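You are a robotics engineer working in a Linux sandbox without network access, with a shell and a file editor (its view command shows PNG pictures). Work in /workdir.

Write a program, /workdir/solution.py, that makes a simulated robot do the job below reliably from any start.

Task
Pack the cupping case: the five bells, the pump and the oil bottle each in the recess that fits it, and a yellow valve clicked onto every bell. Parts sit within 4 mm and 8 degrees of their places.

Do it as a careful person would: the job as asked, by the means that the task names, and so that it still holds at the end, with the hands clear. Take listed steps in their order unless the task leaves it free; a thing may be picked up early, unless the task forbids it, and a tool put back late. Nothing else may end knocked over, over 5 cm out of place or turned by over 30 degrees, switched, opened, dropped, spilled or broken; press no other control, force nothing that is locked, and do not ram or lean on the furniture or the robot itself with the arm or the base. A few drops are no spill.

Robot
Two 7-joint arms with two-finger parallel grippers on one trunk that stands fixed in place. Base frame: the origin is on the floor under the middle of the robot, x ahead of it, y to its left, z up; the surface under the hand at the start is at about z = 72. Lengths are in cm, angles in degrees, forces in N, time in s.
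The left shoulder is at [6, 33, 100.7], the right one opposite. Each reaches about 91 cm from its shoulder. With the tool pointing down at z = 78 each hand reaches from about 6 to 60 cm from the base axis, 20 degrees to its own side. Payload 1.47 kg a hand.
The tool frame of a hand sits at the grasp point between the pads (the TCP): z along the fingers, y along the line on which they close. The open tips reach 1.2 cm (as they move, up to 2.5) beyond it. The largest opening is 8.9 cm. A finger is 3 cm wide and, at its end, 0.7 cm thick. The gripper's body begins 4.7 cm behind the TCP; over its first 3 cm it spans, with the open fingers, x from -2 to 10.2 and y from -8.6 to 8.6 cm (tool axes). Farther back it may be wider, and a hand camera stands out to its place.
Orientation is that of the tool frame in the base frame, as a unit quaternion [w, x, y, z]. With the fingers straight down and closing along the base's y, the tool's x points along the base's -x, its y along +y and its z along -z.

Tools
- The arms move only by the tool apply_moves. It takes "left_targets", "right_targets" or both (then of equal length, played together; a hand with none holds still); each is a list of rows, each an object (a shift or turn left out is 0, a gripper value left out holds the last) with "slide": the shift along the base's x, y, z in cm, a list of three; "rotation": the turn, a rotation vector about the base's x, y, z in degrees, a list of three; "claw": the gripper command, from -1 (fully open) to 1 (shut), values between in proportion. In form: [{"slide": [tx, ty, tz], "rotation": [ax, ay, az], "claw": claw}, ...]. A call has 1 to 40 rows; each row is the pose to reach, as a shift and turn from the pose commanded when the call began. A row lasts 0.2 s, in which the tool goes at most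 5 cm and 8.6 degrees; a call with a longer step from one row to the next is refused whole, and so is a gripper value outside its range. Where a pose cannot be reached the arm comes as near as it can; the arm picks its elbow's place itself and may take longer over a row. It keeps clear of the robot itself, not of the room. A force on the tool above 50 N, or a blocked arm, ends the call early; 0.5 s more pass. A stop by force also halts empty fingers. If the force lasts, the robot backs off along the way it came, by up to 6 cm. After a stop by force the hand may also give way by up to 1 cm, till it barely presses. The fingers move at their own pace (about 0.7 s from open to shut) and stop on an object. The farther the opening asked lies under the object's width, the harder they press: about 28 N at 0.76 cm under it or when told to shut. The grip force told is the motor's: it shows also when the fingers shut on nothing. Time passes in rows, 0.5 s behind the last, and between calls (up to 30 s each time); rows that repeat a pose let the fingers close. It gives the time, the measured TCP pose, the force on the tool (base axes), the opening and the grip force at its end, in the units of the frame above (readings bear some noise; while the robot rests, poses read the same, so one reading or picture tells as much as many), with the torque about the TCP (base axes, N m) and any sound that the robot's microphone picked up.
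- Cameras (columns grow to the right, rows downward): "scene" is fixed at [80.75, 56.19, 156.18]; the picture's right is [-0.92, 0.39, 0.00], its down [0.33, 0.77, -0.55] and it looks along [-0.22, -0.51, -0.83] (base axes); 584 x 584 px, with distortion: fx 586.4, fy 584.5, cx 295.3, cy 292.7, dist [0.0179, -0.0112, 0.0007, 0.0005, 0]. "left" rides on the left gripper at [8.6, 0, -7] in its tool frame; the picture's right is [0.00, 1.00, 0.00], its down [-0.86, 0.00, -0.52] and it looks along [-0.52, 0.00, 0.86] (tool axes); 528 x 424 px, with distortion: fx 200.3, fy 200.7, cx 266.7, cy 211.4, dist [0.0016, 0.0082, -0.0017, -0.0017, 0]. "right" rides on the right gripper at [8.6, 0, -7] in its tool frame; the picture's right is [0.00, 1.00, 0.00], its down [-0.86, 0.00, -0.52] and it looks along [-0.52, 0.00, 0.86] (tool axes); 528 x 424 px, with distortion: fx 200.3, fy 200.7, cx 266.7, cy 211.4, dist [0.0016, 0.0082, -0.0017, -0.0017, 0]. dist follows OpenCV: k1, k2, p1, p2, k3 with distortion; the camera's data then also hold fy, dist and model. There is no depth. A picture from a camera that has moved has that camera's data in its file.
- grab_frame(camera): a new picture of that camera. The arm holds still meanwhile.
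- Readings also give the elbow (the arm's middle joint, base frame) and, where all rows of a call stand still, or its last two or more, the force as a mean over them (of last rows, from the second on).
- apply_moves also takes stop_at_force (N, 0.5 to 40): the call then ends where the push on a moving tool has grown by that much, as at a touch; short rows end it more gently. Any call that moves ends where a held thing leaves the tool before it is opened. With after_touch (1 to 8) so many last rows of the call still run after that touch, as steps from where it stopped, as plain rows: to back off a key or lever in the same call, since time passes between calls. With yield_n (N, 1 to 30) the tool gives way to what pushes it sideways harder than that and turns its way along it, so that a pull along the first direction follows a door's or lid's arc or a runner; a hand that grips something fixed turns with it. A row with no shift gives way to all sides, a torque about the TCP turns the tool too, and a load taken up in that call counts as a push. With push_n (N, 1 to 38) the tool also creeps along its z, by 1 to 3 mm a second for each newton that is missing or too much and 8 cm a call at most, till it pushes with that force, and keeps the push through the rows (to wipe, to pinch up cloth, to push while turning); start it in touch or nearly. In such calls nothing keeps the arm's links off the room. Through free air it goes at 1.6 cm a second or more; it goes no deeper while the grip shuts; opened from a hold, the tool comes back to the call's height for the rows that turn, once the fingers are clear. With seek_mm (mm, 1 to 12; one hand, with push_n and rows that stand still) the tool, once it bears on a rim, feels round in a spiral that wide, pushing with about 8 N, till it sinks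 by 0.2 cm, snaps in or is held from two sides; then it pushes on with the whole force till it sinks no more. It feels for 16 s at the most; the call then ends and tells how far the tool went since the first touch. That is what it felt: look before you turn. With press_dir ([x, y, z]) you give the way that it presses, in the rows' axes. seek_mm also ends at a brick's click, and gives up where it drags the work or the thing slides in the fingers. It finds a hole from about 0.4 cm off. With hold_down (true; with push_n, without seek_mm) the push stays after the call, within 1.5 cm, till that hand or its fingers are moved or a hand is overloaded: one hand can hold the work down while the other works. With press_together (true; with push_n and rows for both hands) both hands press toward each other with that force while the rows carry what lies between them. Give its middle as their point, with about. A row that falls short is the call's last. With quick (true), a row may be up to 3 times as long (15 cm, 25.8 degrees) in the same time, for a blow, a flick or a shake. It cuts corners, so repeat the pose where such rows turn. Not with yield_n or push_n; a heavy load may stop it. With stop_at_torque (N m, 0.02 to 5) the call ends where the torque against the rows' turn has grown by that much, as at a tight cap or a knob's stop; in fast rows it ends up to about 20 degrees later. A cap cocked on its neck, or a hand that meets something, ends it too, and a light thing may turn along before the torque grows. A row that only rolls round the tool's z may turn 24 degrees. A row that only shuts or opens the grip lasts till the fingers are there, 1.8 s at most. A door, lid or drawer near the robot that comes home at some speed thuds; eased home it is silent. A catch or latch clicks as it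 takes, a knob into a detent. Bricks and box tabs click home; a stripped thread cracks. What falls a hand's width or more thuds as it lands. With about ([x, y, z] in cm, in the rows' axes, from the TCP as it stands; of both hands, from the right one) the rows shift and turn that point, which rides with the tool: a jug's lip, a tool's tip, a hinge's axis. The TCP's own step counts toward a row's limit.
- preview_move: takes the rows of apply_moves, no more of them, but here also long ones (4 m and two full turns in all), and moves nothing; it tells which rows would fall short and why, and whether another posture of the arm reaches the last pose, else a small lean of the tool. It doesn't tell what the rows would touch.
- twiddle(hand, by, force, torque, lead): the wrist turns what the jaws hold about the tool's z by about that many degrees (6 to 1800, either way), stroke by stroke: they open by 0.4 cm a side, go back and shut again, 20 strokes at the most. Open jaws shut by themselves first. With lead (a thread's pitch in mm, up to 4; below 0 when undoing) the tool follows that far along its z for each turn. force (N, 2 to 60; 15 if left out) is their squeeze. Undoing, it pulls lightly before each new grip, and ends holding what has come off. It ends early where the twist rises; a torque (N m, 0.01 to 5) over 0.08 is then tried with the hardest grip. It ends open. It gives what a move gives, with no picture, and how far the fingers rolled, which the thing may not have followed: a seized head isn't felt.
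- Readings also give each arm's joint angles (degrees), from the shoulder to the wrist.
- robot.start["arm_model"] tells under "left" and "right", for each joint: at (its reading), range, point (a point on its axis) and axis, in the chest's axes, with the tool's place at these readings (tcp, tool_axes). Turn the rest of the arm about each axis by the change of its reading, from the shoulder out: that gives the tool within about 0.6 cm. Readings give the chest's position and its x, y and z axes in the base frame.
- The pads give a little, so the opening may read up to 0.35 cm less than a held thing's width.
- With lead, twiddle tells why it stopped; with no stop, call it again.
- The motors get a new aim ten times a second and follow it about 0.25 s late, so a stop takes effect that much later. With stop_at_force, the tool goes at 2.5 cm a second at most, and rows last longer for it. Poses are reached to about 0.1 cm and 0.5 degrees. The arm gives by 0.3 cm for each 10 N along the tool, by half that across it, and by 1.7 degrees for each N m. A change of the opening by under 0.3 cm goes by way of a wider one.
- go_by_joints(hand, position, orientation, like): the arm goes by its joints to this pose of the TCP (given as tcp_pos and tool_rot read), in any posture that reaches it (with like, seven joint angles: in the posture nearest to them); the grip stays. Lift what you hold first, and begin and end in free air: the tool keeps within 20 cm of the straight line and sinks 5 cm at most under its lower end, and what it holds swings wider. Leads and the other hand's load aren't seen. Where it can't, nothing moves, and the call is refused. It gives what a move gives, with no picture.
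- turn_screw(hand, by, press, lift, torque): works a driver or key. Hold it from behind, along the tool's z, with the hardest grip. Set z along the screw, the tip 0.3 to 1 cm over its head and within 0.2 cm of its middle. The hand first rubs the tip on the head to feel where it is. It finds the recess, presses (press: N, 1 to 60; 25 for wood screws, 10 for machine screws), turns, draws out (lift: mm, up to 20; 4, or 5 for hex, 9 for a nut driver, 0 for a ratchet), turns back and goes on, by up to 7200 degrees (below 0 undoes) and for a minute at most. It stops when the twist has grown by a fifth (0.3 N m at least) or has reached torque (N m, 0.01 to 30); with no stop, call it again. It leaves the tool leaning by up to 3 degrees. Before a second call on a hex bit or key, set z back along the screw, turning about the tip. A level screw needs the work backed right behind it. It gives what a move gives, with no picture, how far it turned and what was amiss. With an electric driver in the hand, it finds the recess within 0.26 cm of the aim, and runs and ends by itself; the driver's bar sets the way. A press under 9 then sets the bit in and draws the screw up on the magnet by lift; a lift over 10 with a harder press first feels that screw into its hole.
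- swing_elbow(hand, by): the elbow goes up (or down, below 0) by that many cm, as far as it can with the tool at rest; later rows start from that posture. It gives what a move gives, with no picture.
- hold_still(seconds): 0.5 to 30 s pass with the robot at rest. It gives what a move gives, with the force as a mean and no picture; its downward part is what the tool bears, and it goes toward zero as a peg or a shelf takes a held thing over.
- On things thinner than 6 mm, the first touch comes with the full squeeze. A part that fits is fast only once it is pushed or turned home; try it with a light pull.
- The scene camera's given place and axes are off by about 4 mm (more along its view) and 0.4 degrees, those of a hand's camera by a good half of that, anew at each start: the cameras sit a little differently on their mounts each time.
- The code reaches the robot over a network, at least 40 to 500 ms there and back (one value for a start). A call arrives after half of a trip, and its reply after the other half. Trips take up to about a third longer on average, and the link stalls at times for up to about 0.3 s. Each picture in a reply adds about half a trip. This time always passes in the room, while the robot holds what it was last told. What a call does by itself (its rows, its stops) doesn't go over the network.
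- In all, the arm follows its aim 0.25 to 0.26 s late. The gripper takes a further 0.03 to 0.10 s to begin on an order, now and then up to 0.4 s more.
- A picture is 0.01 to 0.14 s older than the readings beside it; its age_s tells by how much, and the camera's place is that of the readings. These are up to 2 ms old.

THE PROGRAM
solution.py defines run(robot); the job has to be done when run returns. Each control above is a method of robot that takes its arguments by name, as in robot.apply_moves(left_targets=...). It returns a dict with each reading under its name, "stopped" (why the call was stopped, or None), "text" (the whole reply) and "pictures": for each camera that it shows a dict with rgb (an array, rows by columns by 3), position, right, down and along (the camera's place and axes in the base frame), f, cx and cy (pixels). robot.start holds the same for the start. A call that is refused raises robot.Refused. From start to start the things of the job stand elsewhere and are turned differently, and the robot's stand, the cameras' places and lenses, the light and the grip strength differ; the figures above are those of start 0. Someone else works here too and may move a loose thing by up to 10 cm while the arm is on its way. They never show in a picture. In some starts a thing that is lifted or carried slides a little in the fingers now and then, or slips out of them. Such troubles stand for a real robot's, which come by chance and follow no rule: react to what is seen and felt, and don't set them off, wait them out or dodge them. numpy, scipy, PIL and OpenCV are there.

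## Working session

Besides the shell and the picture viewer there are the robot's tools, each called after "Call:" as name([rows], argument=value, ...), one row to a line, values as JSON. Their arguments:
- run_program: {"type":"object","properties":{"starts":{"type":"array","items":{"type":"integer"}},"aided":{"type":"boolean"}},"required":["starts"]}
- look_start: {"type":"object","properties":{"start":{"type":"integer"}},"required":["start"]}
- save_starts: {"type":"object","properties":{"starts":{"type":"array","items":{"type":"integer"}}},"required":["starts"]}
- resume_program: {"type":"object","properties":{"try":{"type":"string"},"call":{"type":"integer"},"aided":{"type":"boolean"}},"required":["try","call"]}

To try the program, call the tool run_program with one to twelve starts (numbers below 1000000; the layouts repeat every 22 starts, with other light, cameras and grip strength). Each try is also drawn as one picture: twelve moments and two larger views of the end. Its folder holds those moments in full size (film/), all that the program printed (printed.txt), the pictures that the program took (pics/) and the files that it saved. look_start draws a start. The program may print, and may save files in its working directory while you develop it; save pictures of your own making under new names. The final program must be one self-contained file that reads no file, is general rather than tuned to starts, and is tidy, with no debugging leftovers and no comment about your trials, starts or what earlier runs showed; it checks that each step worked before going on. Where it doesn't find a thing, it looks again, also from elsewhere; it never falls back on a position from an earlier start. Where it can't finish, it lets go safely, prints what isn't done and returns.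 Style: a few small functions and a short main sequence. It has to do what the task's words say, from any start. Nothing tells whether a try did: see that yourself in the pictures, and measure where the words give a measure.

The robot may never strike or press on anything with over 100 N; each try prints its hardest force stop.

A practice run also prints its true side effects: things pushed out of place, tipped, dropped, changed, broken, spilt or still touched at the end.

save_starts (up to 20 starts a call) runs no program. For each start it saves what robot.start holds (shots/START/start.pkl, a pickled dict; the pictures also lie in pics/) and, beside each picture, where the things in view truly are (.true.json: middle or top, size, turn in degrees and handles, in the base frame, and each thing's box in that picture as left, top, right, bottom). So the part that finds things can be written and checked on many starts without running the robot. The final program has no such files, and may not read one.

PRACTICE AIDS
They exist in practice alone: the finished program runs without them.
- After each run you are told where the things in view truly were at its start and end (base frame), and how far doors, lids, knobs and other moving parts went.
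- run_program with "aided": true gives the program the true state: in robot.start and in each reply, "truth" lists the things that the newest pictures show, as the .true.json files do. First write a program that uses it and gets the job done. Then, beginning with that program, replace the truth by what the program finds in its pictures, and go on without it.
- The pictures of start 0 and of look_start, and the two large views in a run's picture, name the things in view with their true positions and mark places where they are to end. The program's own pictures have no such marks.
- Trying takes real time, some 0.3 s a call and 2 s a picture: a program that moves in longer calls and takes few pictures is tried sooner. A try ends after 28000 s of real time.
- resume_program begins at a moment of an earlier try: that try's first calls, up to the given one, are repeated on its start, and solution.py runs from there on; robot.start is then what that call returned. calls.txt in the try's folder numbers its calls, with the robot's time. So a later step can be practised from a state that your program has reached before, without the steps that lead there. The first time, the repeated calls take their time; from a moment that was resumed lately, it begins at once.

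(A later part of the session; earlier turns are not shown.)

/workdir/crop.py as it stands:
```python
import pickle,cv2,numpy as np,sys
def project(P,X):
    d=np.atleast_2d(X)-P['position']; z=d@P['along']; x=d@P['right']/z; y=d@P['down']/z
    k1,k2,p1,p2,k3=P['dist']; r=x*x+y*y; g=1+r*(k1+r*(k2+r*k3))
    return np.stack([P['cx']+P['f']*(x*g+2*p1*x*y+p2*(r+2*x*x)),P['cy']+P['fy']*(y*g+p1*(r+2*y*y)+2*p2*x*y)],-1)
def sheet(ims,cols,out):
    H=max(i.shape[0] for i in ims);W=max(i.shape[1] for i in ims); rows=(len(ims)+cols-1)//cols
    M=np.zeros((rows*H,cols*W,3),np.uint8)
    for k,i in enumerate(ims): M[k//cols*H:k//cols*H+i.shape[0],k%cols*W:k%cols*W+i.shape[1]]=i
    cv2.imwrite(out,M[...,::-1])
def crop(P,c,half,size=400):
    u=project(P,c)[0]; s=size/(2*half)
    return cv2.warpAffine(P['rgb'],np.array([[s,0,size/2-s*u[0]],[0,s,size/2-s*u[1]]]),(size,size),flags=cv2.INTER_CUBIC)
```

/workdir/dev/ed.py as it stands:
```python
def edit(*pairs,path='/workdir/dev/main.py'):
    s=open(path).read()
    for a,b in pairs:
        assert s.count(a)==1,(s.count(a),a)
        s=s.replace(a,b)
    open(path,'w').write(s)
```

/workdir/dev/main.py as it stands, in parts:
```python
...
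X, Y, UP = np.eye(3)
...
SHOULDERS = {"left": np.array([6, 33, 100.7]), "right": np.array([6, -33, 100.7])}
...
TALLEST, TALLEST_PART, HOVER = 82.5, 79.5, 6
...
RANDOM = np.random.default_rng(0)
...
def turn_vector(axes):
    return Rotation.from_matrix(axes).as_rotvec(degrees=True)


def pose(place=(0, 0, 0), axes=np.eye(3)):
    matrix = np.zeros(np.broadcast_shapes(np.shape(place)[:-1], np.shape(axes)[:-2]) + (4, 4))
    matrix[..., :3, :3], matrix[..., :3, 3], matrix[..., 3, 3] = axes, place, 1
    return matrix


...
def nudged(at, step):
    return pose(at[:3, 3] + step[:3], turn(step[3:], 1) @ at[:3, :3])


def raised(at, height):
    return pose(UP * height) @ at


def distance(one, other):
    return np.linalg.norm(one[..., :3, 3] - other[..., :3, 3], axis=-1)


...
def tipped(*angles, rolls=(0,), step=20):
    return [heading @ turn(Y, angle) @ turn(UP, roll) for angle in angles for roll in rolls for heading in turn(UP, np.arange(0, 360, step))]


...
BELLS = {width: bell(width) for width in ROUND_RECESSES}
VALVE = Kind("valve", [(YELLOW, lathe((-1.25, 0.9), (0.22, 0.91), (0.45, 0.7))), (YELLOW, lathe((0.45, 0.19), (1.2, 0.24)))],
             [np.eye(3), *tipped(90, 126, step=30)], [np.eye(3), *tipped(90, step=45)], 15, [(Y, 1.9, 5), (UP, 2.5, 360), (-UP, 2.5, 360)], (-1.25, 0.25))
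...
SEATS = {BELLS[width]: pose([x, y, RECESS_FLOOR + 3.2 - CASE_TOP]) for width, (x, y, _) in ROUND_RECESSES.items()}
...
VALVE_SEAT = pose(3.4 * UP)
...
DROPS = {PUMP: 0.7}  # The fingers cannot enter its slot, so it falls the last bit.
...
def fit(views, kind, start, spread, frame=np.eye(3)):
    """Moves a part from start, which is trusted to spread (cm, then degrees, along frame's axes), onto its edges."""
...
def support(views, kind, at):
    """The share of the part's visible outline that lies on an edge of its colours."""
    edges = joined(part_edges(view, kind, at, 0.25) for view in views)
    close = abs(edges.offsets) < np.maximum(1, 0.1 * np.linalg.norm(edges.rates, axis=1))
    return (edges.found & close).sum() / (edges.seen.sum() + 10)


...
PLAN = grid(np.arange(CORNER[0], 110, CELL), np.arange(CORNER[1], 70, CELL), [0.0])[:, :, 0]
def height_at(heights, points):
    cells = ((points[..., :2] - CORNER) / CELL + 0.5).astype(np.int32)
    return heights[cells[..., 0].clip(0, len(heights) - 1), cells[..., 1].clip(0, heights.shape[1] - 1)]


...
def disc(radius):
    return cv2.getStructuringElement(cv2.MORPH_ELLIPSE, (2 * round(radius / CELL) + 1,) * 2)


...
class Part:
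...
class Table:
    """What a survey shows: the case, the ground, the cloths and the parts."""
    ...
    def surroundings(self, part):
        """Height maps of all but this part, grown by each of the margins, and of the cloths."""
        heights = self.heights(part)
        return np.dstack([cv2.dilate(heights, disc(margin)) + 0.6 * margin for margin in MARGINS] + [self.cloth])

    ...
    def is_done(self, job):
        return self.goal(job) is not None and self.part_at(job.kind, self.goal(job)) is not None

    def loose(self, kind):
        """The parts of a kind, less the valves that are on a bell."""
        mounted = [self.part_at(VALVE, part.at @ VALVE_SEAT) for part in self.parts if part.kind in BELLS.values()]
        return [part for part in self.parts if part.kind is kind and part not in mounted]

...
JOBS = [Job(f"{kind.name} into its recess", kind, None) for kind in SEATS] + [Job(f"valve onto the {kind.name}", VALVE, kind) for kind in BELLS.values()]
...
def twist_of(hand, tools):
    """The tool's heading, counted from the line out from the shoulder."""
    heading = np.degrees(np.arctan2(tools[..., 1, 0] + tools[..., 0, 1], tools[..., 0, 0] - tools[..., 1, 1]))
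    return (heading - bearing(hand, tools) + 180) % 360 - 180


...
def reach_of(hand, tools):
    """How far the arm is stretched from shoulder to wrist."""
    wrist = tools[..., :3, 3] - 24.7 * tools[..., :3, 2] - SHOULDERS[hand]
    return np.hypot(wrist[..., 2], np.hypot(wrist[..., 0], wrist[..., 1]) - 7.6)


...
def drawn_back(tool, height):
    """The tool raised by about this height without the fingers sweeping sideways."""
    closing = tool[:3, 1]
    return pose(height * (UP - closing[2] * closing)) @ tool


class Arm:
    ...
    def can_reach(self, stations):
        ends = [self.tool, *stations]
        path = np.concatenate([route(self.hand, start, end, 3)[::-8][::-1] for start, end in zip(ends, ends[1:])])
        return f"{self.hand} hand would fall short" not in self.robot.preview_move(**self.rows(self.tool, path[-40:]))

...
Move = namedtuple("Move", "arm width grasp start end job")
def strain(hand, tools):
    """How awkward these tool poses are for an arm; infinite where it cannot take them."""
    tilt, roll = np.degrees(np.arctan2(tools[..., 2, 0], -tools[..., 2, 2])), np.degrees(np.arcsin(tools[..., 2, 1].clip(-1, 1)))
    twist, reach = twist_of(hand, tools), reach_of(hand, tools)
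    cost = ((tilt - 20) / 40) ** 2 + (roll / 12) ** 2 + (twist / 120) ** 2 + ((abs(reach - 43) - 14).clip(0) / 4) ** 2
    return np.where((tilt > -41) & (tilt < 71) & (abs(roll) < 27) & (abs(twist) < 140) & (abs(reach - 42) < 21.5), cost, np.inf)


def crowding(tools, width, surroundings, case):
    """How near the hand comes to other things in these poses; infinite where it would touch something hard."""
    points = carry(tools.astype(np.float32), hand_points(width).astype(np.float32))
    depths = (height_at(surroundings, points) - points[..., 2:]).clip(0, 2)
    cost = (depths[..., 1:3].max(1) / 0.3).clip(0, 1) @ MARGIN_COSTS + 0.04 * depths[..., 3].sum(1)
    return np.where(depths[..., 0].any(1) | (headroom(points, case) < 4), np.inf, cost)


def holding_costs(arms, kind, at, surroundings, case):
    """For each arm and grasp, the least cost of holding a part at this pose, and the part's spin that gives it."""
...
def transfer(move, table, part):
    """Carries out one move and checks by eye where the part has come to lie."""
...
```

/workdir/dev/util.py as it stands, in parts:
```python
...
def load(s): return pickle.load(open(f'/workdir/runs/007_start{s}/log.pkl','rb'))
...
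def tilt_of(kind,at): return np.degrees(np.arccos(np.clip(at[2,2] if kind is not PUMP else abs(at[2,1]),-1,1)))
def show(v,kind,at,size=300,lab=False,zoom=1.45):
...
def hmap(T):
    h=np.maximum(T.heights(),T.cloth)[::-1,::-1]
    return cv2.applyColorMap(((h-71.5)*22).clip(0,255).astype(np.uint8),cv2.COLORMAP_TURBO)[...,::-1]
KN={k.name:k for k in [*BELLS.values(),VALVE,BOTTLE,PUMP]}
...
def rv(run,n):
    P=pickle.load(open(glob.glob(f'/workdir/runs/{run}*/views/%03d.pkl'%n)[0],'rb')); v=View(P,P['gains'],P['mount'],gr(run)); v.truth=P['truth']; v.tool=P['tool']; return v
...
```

View /workdir/v/m1.png

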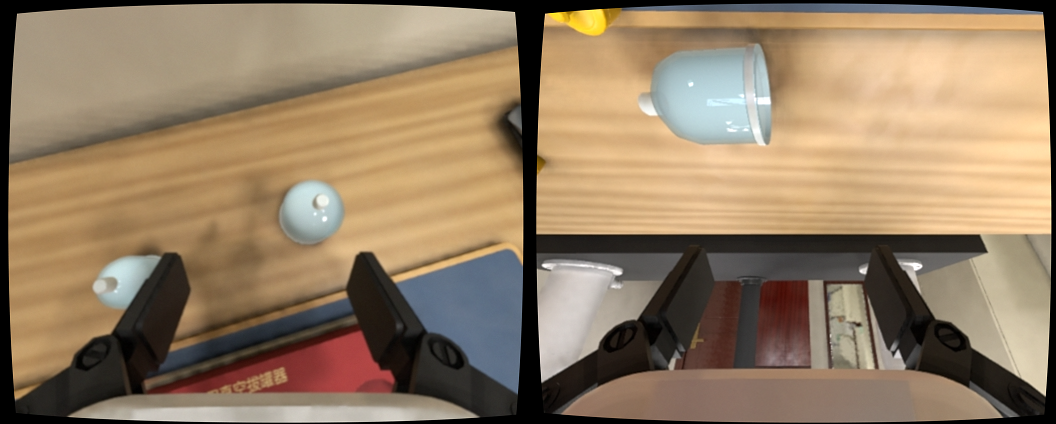

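```bash
cd /workdir/dev; cat p1.py; cat >> util.py <<'E'
def tb(run,n):
    case,ground,cloth,parts=pickle.load(open(glob.glob(f'/workdir/runs/{run}*/views/table%03d.pkl'%n)[0],'rb'))
    T=Table.__new__(Table); T.case,T.ground,T.cloth=case,ground,cloth; T.floor=cv2.erode(ground,disc(.25)); T.parts=[]
    for k,at in parts:
        p=Part.__new__(Part); p.kind,p.at,p.views,p.score=KN[k],at,[],1; T.parts.append(p)
    return T
ARMS=[SimpleNamespace(hand=h,can_reach=lambda s:True) for h in SHOULDERS]
def desc(h,t): return '[%5.1f %5.1f %4.1f] ti%4d ro%3d tw%4d re%5.1f'%(*t[:3,3],np.degrees(np.arctan2(t[2,0],-t[2,2])),np.degrees(np.arcsin(t[2,1])),M.twist_of(h,t),reach_of(h,t))
E
ls ../runs/011_start18/views | grep table; cat > t2.py <<'E'
from util import *
for n in (13,137):
    T=tb('011_start18',n); p=min(T.parts,key=lambda p:np.linalg.norm(p.at[:3,3]-[83.4,4.4,73])); k=p.kind; print(p.at)
    S=T.surroundings(p); tools=((p.at@k.spins)[:,None,None]@k.grasps)
    c,sp=holding_costs(ARMS,k,p.at,S,T.case); print(n,'finite',np.isfinite(c).sum((1,2)),c.min())
    for w in np.unique(k.grasp_widths):
        tt=tools[:,k.grasp_widths==w][:,np.isfinite(k.grasp_costs[k.grasp_widths==w])].reshape(-1,4,4); tt=tt[tt[:,2,2]<0]
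        cr=np.concatenate([crowding(b,w,S,T.case) for b in np.array_split(tt,100)]); ok=tt[np.isfinite(cr)]; print(w,len(tt),len(ok))
        for h in SHOULDERS:
            for t in ok[np.argsort(reach_of(h,ok))[:2]]: print('  ',h,desc(h,t),strain(h,t))
cv2.imwrite('/workdir/v/m1.png',np.ascontiguousarray(cv2.resize(hmap(T),None,fx=2,fy=2,interpolation=0)[...,::-1]))
E
python t2.py
```

```text
from util import *
class FakeArm:
    def __init__(s,h): s.hand=h
    def can_reach(s,x): return True
arms=[FakeArm('left'),FakeArm('right')]
KN={k.name:k for k in [*BELLS.values(),VALVE,BOTTLE,PUMP]}
def desc(h,t):
    w=t[:3,3]-24.7*t[:3,2]-SHOULDERS[h]
    return '[%5.1f %5.1f %4.1f] ti%4d ro%3d tw%4d re%3d'%(*t[:3,3],np.degrees(np.arctan2(t[2,0],-t[2,2])),np.degrees(np.arcsin(t[2,1])),twist_of(h,t),np.hypot(w[2],np.hypot(w[0],w[1])-7.6))
for s in map(int,sys.argv[1:]):
    case,ground,cloth,parts=pickle.load(open(f'table{s}.pkl','rb'))
    T=Table.__new__(Table); T.case,T.ground,T.cloth=case,ground,cloth; T.floor=cv2.erode(ground,disc(.25)); T.parts=[]
    for n,at in parts:
        p=Part.__new__(Part); p.kind,p.at=KN[n],at; T.parts.append(p)
    print('start',s)
    for job in JOBS:
        if T.goal(job) is None: continue
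        part=sorted(T.loose(job.kind),key=lambda p:-p.at[2,2])[0]
        for k in range(4):
            t0=time.time()
            o=sorted(options(arms,T,part,[job],False),key=lambda o:o[0])
            if not o or o[0][0]>6: o=sorted(options(arms,T,part,[job],True),key=lambda o:o[0])
            if not o: print(job.name,'NO PLAN',part.at[:3,3],tilt_of(part.kind,part.at)); T.parts.remove(part); break
            c,m=o[0]
            print('%-8s%4d %5.1f %s w%.1f'%(part.kind.name[:8],tilt_of(part.kind,part.at),c,m.arm.hand[0],m.width),desc(m.arm.hand,m.start@m.grasp),'->',desc(m.arm.hand,m.end@m.grasp),'' if m.job else 'STAGE','%.1fs'%(time.time()-t0))
            part.at=T.goal(job) if m.job else m.end
            if m.job: break
table013.pkl
table044.pkl
table069.pkl
table089.pkl
table101.pkl
table113.pkl
table125.pkl
table137.pkl
[[-0.   -0.09  1.   83.45]
 [-0.    1.    0.09  4.46]
 [-1.   -0.   -0.   72.9 ]
 [ 0.    0.    0.    1.  ]]
13 finite [13  7] 3.0080283081965455
1.9 74808 95
   left [ 81.9   4.3 75.1] ti  44 ro  0 tw  26 re 58.9 0.6572448392209886
   left [ 82.3   4.4 75.2] ti  44 ro  0 tw  25 re 59.2 0.7459742900166118
   right [ 81.9   4.3 75.1] ti  44 ro  0 tw -20 re 61.5 1.6790763669113864
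   right [ 82.3   4.4 75.2] ti  44 ro  0 tw -20 re 61.9 1.8973739489948656
2.5 1320 0
[[ 0.   -0.1   1.   83.41]
 [-0.    1.    0.1   4.47]
 [-1.   -0.    0.   72.9 ]
 [ 0.    0.    0.    1.  ]]
137 finite [0 0] inf
1.9 74808 70
   left [ 82.7   4.4 75.3] ti  25 ro  0 tw  26 re 65.1 inf
   left [ 83.1   4.4 75.3] ti  25 ro  0 tw  25 re 65.5 inf
   right [ 82.7   4.4 75.3] ti  25 ro  0 tw -20 re 68.1 inf
   right [ 83.1   4.4 75.3] ti  25 ro  0 tw -20 re 68.5 inf
2.5 1320 0
```

View /workdir/runs/011_start18/film.png

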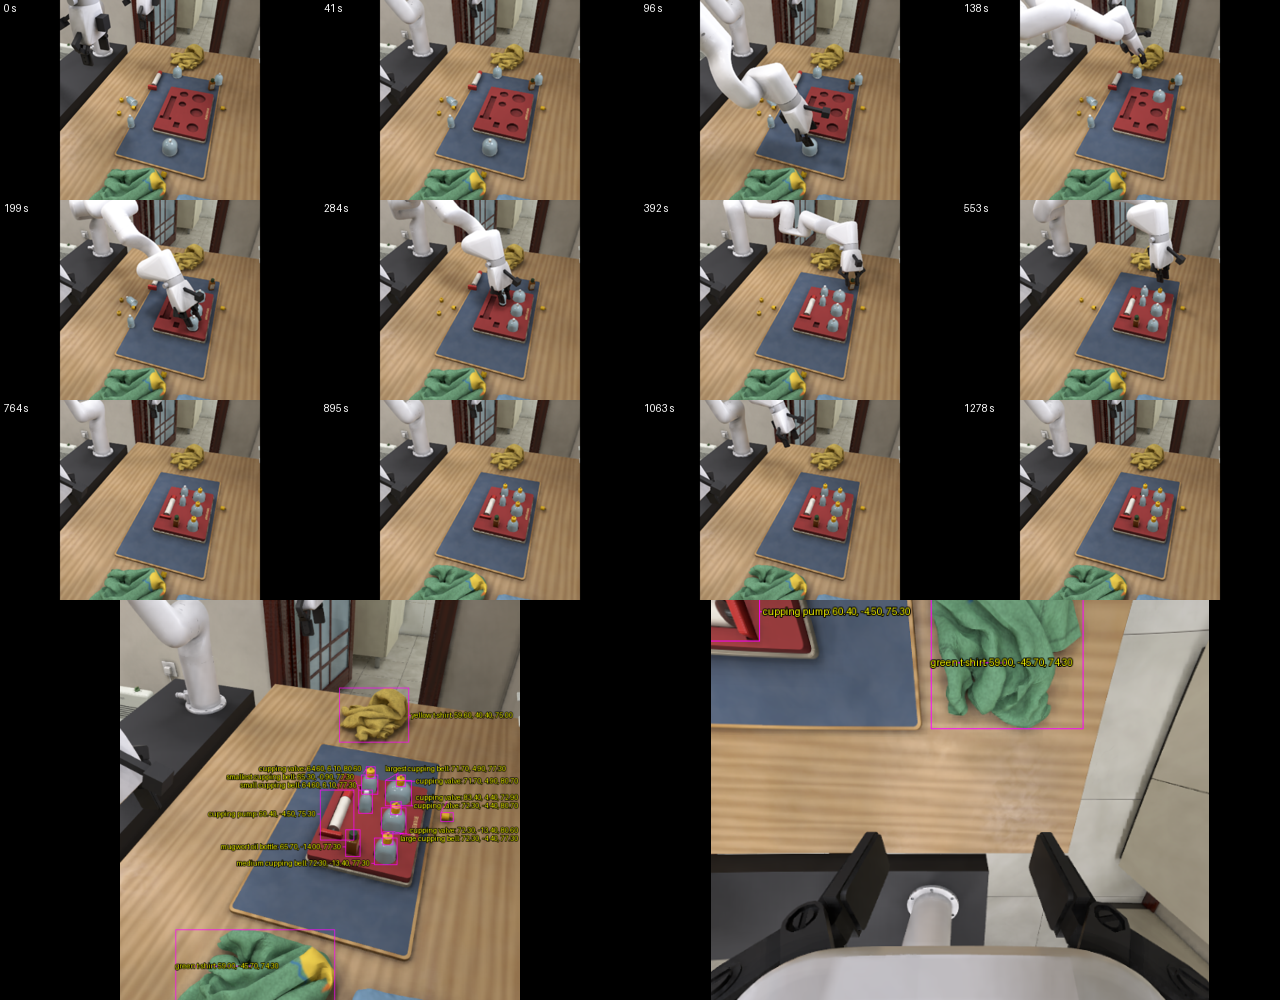

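```bash
cd /workdir/dev; cat > t9.py <<'E'
from util import *
run,n=sys.argv[1],int(sys.argv[2])
T=tb(run,n); T.parts=[p for p in T.parts if p.at[2,3]>75]; S=T.surroundings(None); cx,cy=T.case[:2,3]; print(cx,cy)
E=tb(run,n); E.parts=[]; SE=E.surroundings(None)
k=VALVE
for dx in (22,19,16,13.5,10,5):
    row=[]
    for dy in range(30,-31,-5):
        p=np.array([cx+dx,cy+dy,0]); h=height_at(T.ground,p)
        if h>73.5: row.append('    '); continue
        def ok(axes,S): return np.isfinite(holding_costs(ARMS,k,pose(p+(h-(k.points@axes[2]).min())*UP,axes),S,T.case)[0]).any()
        ly=tipped(90,step=60)
        row.append('%s%d/%d'%('U' if ok(np.eye(3),S) else '-',sum(ok(a,S) for a in ly),sum(ok(a,SE) for a in ly)))
    print('%4.1f'%dx,*row,flush=True)
E
ls ../runs/011_start12/views | grep table | tail -1; (time python t9.py 011_start18 137) > /tmp/a.txt 2>&1 & python t9.py 011_start12 64 > /tmp/b.txt; wait; cat /tmp/a.txt /tmp/b.txt
```

```text
table064.pkl
67.48866916387779 -3.86397544411834
22.0 U2/2 U2/2 U2/2 U2/2 U2/2 U0/0 U0/1 U2/2 U2/2 U2/2 U2/2 U2/2 U2/2
19.0 U6/6 U6/6 U6/6 U4/4 U2/2 U0/2 U1/2 U2/2 U6/6 U6/6 U5/5 U6/6 U6/6
16.0 U6/6 U6/6 U6/6 U6/6 U5/6 U1/5 U4/6 U6/6 U6/6 U6/6 U6/6 U6/6 U6/6
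13.5 U6/6 U2/2 U2/2 U2/2 -0/2 -0/2 -0/2 U2/2 -1/2 U2/2 U2/2 U2/2 U6/6
10.0 U5/5 U6/6 U6/6 -1/1                          -1/1 U6/6 U6/6 U4/4
 5.0 U5/5 U6/6 U6/6 -0/0                          -0/0 U6/6 U6/6 U5/5

real	1m32.757s
user	1m30.541s
sys	0m1.210s
72.57580830266703 10.967079839794833
22.0 U2/2 U2/2 U2/2 U2/2 -0/1 -0/0 -0/0 -0/0 -0/0 -0/0 U1/1 U2/2 U2/2
19.0 U2/2 U2/2 U2/2 U2/2 U2/2 U0/2 U0/1 -0/0 -0/0 U0/0 U2/2 U2/2 U2/2
16.0 U2/2 U2/2 U2/2 U2/2 U0/2 -0/2 -0/2 -0/2 -0/0 U0/1 U2/2 U2/2 U2/2
13.5 U3/4 U1/1 U1/1 U1/1 -0/1 -0/1 -0/1 -0/1 -0/0 -0/1 U1/1 U1/1 U2/2
10.0 -1/1 U6/6 U6/6 -0/0                          -0/0 U6/6 U6/6 U1/1
 5.0 U3/3 U6/6 U6/6 -0/0                          -0/0 U6/6 U6/6 U4/4
```

```bash
cd /workdir/dev; cat > t2.py <<'E'
from util import *
T=tb('011_start18',69); p=min(T.parts,key=lambda p:np.linalg.norm(p.at[:3,3]-[66.7,-35.4,73]))
ims=[];lab=[]
for n in (57,70,71,72):
    v=rv('011_start18',n); at=fit([v],VALVE,p.at,[.2,.2,.05,1.5,1.5,1.5]); print(support([v],VALVE,at),support([v],VALVE,p.at))
    ims+=[show(v,VALVE,at,380,zoom=2.5)]; lab+=[show(v,VALVE,at,380,True,zoom=2.5)]
sheet(ims+lab,4,'/workdir/v/m1.png')
E
python t2.py; cat ../runs/011*/log.txt | grep "  seen" | awk '{print $NF, $2,$3}' | sort | head -30 | tr '\n' ';'; echo; cat ../runs/011*/log.txt | grep "  seated" | awk '{print $NF, $2}' | sort | head -20 | tr '\n' ';'; echo;  cat ../runs/011*/log.txt | grep "  in hand" | sed 's/ |.*//' | awk '{print $NF, $3}' | sort | head -20 | tr '\n' ';'
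```

```text
0.4117647058823529 0.2647058823529412
0.4 0.34285714285714286
0.38235294117647056 0.4117647058823529
0.3235294117647059 0.4117647058823529
s0.38 valve [;s0.44 valve [;s0.46 oil bottle;s0.48 oil bottle;s0.51 oil bottle;s0.52 valve [;s0.52 valve [83.03;s0.53 oil bottle;s0.53 valve [;s0.55 valve [;s0.56 oil bottle;s0.56 valve [;s0.56 valve [;s0.57 valve [43.25;s0.58 valve [;s0.59 valve [36.14;s0.60 oil bottle;s0.60 valve [85.98;s0.61 valve [;s0.61 valve [39.98;s0.61 valve [40.52;s0.61 valve [42.34;s0.62 valve [;s0.62 valve [;s0.62 valve [42.36;s0.62 valve [47.82;s0.62 valve [54.03;s0.63 valve [;s0.63 valve [45.24;s0.64 valve [;
s0.00 valve;s0.46 pump;s0.52 valve;s0.53 valve;s0.53 valve;s0.54 valve;s0.57 pump;s0.59 pump;s0.59 valve;s0.59 valve;s0.60 4.4;s0.60 oil;s0.60 pump;s0.61 valve;s0.62 3.0;s0.62 3.0;s0.62 valve;s0.62 valve;s0.63 3.0;s0.63 valve;
s0.30 valve;s0.32 valve;s0.38 valve;s0.39 valve;s0.41 valve;s0.43 valve;s0.44 valve;s0.44 valve;s0.45 valve;s0.45 valve;s0.45 valve;s0.45 valve;s0.46 valve;s0.46 valve;s0.47 valve;s0.47 valve;s0.48 valve;s0.48 valve;s0.50 valve;s0.50 valve;
```

View /workdir/v/m1.png

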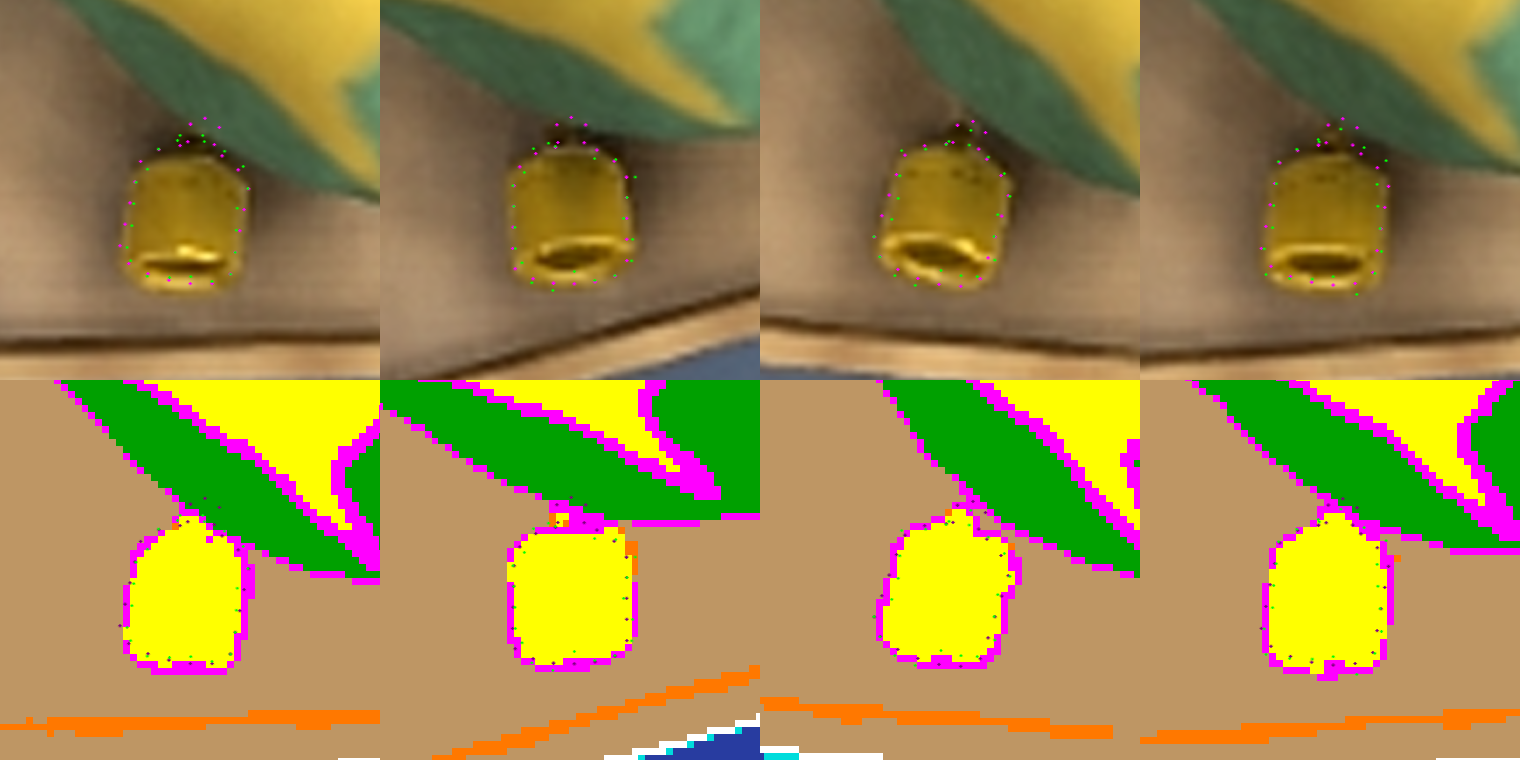

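```bash
cd /workdir/dev; grep -B3 -A2 "seated.*s0.00" ../runs/011*/log.txt | cut -c1-220; cat > /tmp/e.py <<'E'
from ed import edit
edit(
('''[*tipped(0)[:9], *tipped(90, rolls=(0, 90), step=15)]''','''[*tipped(0, step=30)[:6], *tipped(90, rolls=(0, 90), step=15)]'''),
('''    return [poses[k, score[k].argmax()] for k in {0, *best}]''','''    standing = np.flatnonzero(kind.rests[:, 2, 2] == 1)
    return [poses[k, score[k].argmax()] for k in {*standing, *best}]'''),
('''    """The few poses, with anchor (a place on the part's axis) near seed, in which the part covers most of its own colours."""''',
 '''    """The standing poses and a few that cover most of the part's colours, with anchor (a place on its axis) near seed."""'''),
('''    def follow(self, view, arm, job):''','''    def stranded(self):
        """The loose parts so far back that the packed bells could put them out of reach."""
        places = {part: (part.at - self.case)[:2, 3] for kind in (*SEATS, VALVE) for part in self.loose(kind)}
        return [part for part, (x, y) in places.items() if (x > 11 and abs(y) < 18) or (part.kind is VALVE and x > 4 and abs(y) < 25)]

    def follow(self, view, arm, job):'''),
('''Move = namedtuple("Move", "arm width grasp start end job")
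''','''class Move(namedtuple("Move", "arm width grasp start end job")):
    """A part's way from start to end in one grasp; without a job, it ends at a free spot."""

    def is_feasible(self):
        pick, place = self.start @ self.grasp, self.end @ self.grasp
        return self.arm.can_reach([drawn_back(pick, HOVER), pick, drawn_back(pick, HOVER), raised(place, HOVER), place])
'''),
('''def options(arms, table, part, jobs, staged):
    """The first moves toward one of these jobs' goals, each with the cost of the whole way, by a free spot if staged."""
    kind, surroundings = part.kind, table.surroundings(part)
    poses = [part.at] + [raised(table.goal(job), DROPS.get(kind, 0)) for job in jobs]
''','''def options(arms, table, part, job, staged, skew):
    """The first moves toward the case, each with the cost of the whole way, by a free spot if staged.

    With a skew, the fingers close that many degrees off the part's own heading, and turn it as they do.
    """
    kind, surroundings = part.kind, table.surroundings(part)
    goal = table.goal(job) if job else table.case @ SEATS.get(kind, SEATS[BELLS[5.1]] @ VALVE_SEAT)
    poses = [nudged(part.at, np.r_[0, 0, 0, skew * UP]), raised(goal, DROPS.get(kind, 0))]
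'''),
('''    remaining = np.r_[np.inf, np.zeros(len(jobs)), np.full(len(poses) - len(jobs) - 1, np.inf)]
''','''    remaining = np.where(np.arange(len(poses)) == 1, 0, np.inf)
'''),
('''        job = jobs[target - 1] if target <= len(jobs) else None
        yield totals[target][grasp], Move(arms[side], kind.grasp_widths[angle], kind.grasps[grasp[1:]], start, end, job)
''','''        if job or target > 1:
            yield totals[target][grasp], Move(arms[side], kind.grasp_widths[angle], kind.grasps[grasp[1:]], start, end, job if target == 1 else None)
'''),
('''def plan(arms, table, part, jobs, daring):''','''def plan(arms, table, part, job, daring):'''),
('''    for staged, limit in ((False, 6 + daring), (True, np.inf)):
        ranked = sorted(options(arms, table, part, jobs, staged), key=lambda option: option[0] + daring * RANDOM.random())
        for cost, move in ranked[:25]:
            pick, place = move.start @ move.grasp, move.end @ move.grasp
            if cost < limit and move.arm.can_reach([drawn_back(pick, HOVER), pick, drawn_back(pick, HOVER), raised(place, HOVER), place]):
                return move
''','''    for staged, skew in [(False, 0)] + [(True, skew) for skew in (0, 10, -10, 20, -20)]:
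        ranked = sorted(options(arms, table, part, job, staged, skew), key=lambda option: option[0] + daring * RANDOM.random())
        for cost, move in ranked[:25]:
            if (staged or cost < 6 + daring) and move.is_feasible():
                return move
'''),
('''part.kind, part.at) < 0.33:''','''part.kind, part.at) < 0.25:'''),
('''def reach_for(arms, table, part, jobs, daring):''','''def reach_for(arms, table, part, job, daring):'''),
('''        move = plan(arms, table, part, jobs, daring)''','''        move = plan(arms, table, part, job, daring)'''),
('''        if distance(part.at, before) < 0.4 and np.linalg.norm(turn_vector(change[:3, :3])) < 7:
            return move._replace(start=change @ move.start)
''','''        move = move._replace(start=change @ move.start)
        if distance(part.at, before) < 0.4 and np.linalg.norm(turn_vector(change[:3, :3])) < 7 and move.is_feasible():
            return move
'''),
('''reach_for(arms, table, part, [job], daring)''','''reach_for(arms, table, part, job, daring)'''),
('''def run(robot):''','''def fetch_forward(arms, table, daring):
    """Sets the parts that lie behind the case down in front of it."""
    for part in table.stranded():
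        if move := reach_for(arms, table, part, None, daring):
            transfer(move, table, part)


def run(robot):'''),
('''            for job in sorted(left, key''','''            if left[0].kind in BELLS.values() and setbacks[None] < 4:
                fetch_forward(arms, table, setbacks[None])
            for job in sorted(left, key'''),
)
E
PYTHONPATH=. python /tmp/e.py; cat > p1.py <<'E'
from util import *
def sim(T):
    def go(part,job):
        for k in range(4):
            t0=time.time(); m=plan(ARMS,T,part,job,0)
            if not m: print(part.kind.name,'NO PLAN',part.at[:3,3],tilt_of(part.kind,part.at)); return False
            sk=turn_vector(m.start[:3,:3]@part.at[:3,:3].T); 
            print('%-8s%4d %s w%.1f'%(part.kind.name[:8],tilt_of(part.kind,part.at),m.arm.hand[0],m.width),desc(m.arm.hand,m.start@m.grasp),'->',desc(m.arm.hand,m.end@m.grasp),'' if m.job else 'STAGE','SKEW' if m.start[:3,2]@part.at[:3,2]<.999 else '','%.1fs'%(time.time()-t0))
            part.at=T.goal(job) if m.job else m.end
            if m.job or not job: return True
    for p in T.stranded(): go(p,None)
    for job in JOBS:
        if T.goal(job) is None or T.is_done(job): continue
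        for part in sorted(T.loose(job.kind),key=lambda p:-p.at[2,2]):
            if go(part,job): break
for a in sys.argv[1:]:
    r,n=a.split(':'); print(a); sim(tb(r,int(n)))
E
python p1.py 011_start18:13 011_start18:137 > /tmp/a.txt & python p1.py 011_start15:13 > /tmp/b.txt; wait; cat /tmp/a.txt /tmp/b.txt
```

```text
../runs/011_start5/log.txt-      #31 70s r ap 16 [-18.06  -2.     4.  ]  -> [43.92  4.12 91.95] F [0.2, 0.0, -0.5] w 8.86 0.1 [ 31   2  13 133  -1  20   1]  
../runs/011_start5/log.txt-    picture 13
../runs/011_start5/log.txt-      #33 75s r ap 18 [ -3.92 -44.12   8.05]  -> [ 39.92 -40.02 100.  ] F [0.2, 0.2, -0.3] w 8.86 0.1 [  1 -34 -12 145  -6  59  -7]  
../runs/011_start5/log.txt:  seated valve [74.54 37.52 78.99] t14 ERR [6.24 7.12 4.89] true t0 y137.0 off [0. 0. 0.] s0.00
../runs/011_start5/log.txt-SURVEY case [67.47  6.02 75.45] [-0.    0.   -0.02] [array([-0.06,  0.32,  0.89,  0.28,  0.22,  0.12]), array([ 0.06,  0.09,  0.02, -0.02, -0.01, -0.11])] real 148
../runs/011_start5/log.txt-    5.1 cm bell [74.55 36.7  75.69] t14 ERR [-0.05 -0.   -0.11] true t16 y158.0 s0.87
011_start18:13
valve     90 l w1.9 [ 82.5   4.4 75.1] ti  44 ro  0 tw  25 re 59.4 -> [ 38.5   6.5 75.1] ti  44 ro  0 tw -50 re 27.4 STAGE  4.5s
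5.8 cm b   0 r w5.7 [ 65.8 -24.9 77.1] ti  25 ro  0 tw  -2 re 42.3 -> [ 71.5   4.9 78.3] ti  24 ro  0 tw   0 re 57.6   1.0s
5.1 cm b   0 r w5.0 [ 56.7  23.1 77.2] ti  24 ro  0 tw   0 re 57.6 -> [ 72.0  -4.5 78.4] ti  24 ro  0 tw   6 re 53.9   1.1s
4.4 cm b   0 l w4.3 [ 78.5  23.5 77.4] ti  39 ro  0 tw -53 re 57.5 -> [ 71.8 -12.9 78.6] ti  40 ro  0 tw -10 re 57.2   0.7s
3.7 cm b  91 r w3.6 [ 40.2  -3.5 75.4] ti -21 ro  1 tw 107 re 35.1 -> [ 62.9   5.6 77.9] ti  70 ro  0 tw -19 re 42.3   0.9s
3.0 cm b   0 l w2.9 [ 47.5 -18.2 77.4] ti  20 ro  0 tw  -6 re 49.9 -> [ 65.6  -1.1 78.6] ti  20 ro  0 tw   0 re 52.6   1.5s
pump       0 r w2.5 [ 47.6  14.9 76.2] ti   0 ro  0 tw  42 re 56.2 -> [ 60.3  -4.4 78.1] ti   0 ro  0 tw  62 re 53.8   0.2s
oil bott   0 l w2.7 [ 75.9  16.9 77.9] ti  35 ro  0 tw -49 re 56.0 -> [ 65.5 -13.9 79.1] ti  35 ro  0 tw  38 re 57.7   0.2s
valve      0 l w1.9 [ 39.1 -12.7 75.2] ti  15 ro  0 tw  -4 re 42.5 -> [ 71.8   4.9 82.6] ti  15 ro  0 tw  -6 re 57.9   1.5s
valve     89 r w1.9 [ 38.5   5.8 75.0] ti   4 ro  0 tw  39 re 41.4 -> [ 42.2   6.8 75.0] ti   4 ro  0 tw  42 re 44.7 STAGE  4.5s
valve     89 r w1.9 [ 42.2   5.2 74.8] ti  59 ro  0 tw  43 re 35.1 -> [ 71.7  -6.3 82.0] ti -29 ro  0 tw-127 re 56.7   4.5s
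valve     90 r w1.9 [ 42.3  -7.2 74.8] ti  60 ro  0 tw -39 re 27.1 -> [ 72.2 -15.3 82.0] ti -29 ro  0 tw-104 re 58.9   4.6s
valve    126 r w1.9 [ 67.2 -34.9 75.5] ti   3 ro  0 tw  28 re 52.1 -> [ 42.2   5.1 75.2] ti  40 ro  0 tw  43 re 35.6 STAGE  4.9s
valve     89 l w1.9 [ 42.2   7.8 74.8] ti  59 ro  0 tw -55 re 31.9 -> [ 63.5   4.3 82.0] ti -29 ro  0 tw -93 re 57.1   5.5s
valve    126 l w1.9 [ 35.6  -4.1 75.2] ti  31 ro  0 tw  50 re 33.1 -> [ 43.3  -0.0 74.9] ti  -5 ro  0 tw  41 re 43.9 STAGE  5.8s
valve     89 r w1.9 [ 41.2   0.0 74.7] ti  59 ro  0 tw -43 re 31.3 -> [ 65.3  -2.8 81.8] ti -29 ro  0 tw-117 re 54.4   5.6s
011_start18:137
valve NO PLAN [83.41  4.47 72.9 ] 89.99971243336181
valve NO PLAN [83.41  4.47 72.9 ] 89.99971243336181
011_start15:13
5.8 cm b   0 l w5.7 [ 83.6   2.2 75.4] ti  45 ro  0 tw   6 re 59.0 -> [ 50.7   0.5 76.3] ti  45 ro  0 tw   6 re 31.1 STAGE  4.0s
4.4 cm b   0 l w4.3 [ 86.1  13.4 75.5] ti  45 ro  0 tw   2 re 57.9 -> [ 38.2  15.9 75.5] ti  45 ro  0 tw  72 re 28.9 STAGE  3.9s
5.8 cm b   0 l w5.7 [ 52.0  -0.1 77.0] ti  19 ro  0 tw  20 re 41.2 -> [ 72.1  14.8 78.3] ti  20 ro  0 tw   0 re 52.5   1.2s
5.1 cm b   0 l w5.0 [ 60.3  28.7 77.2] ti  20 ro  0 tw  -6 re 38.5 -> [ 72.6   5.3 78.4] ti  20 ro  0 tw  -7 re 56.1   1.0s
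4.4 cm b   0 r w4.3 [ 38.7  16.6 76.3] ti  19 ro  0 tw   3 re 43.4 -> [ 72.5  -3.2 78.5] ti  19 ro  0 tw   5 re 56.9   1.2s
3.7 cm b  90 l w3.6 [ 40.4  -5.1 75.4] ti -20 ro  0 tw-134 re 37.9 -> [ 62.8  16.0 77.9] ti  70 ro  0 tw  16 re 33.3   0.9s
3.0 cm b   0 r w2.9 [ 55.1 -15.8 77.5] ti  19 ro  0 tw  -2 re 36.1 -> [ 65.5   9.2 78.6] ti  19 ro  0 tw  -5 re 57.0   1.4s
pump       7 l w2.5 [ 43.6  23.3 75.9] ti   5 ro -4 tw -23 re 28.3 -> [ 60.2   4.3 78.1] ti   0 ro  0 tw -62 re 53.8   0.2s
oil bott  90 r w2.7 [ 40.8   7.3 75.1] ti -20 ro  0 tw 126 re 41.1 -> [ 63.6  -4.0 78.4] ti  70 ro  0 tw -26 re 39.9   2.8s
valve      0 l w1.9 [ 40.2   2.1 75.2] ti  14 ro  0 tw  -1 re 32.1 -> [ 71.8  14.9 82.6] ti  15 ro  0 tw   0 re 54.5   1.5s
valve      0 l w1.9 [ 69.0  31.1 76.1] ti  15 ro  0 tw   2 re 49.1 -> [ 72.3   5.4 82.6] ti  15 ro  0 tw  -7 re 58.2   1.0s
valve      0 r w1.9 [ 53.3  10.5 76.1] ti  19 ro  0 tw -42 re 50.8 -> [ 72.2  -3.4 82.6] ti  19 ro  0 tw   5 re 56.7   1.3s
valve      2 l w1.9 [ 72.8  32.1 76.1] ti  15 ro -2 tw   2 re 52.8 -> [ 64.6  15.9 82.6] ti  15 ro  0 tw   1 re 47.4   1.3s
valve      6 r w1.9 [ 43.1 -17.2 75.2] ti  14 ro -1 tw  37 re 28.5 -> [ 65.2   9.0 82.6] ti  19 ro  0 tw  -5 re 56.8   1.5s
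```

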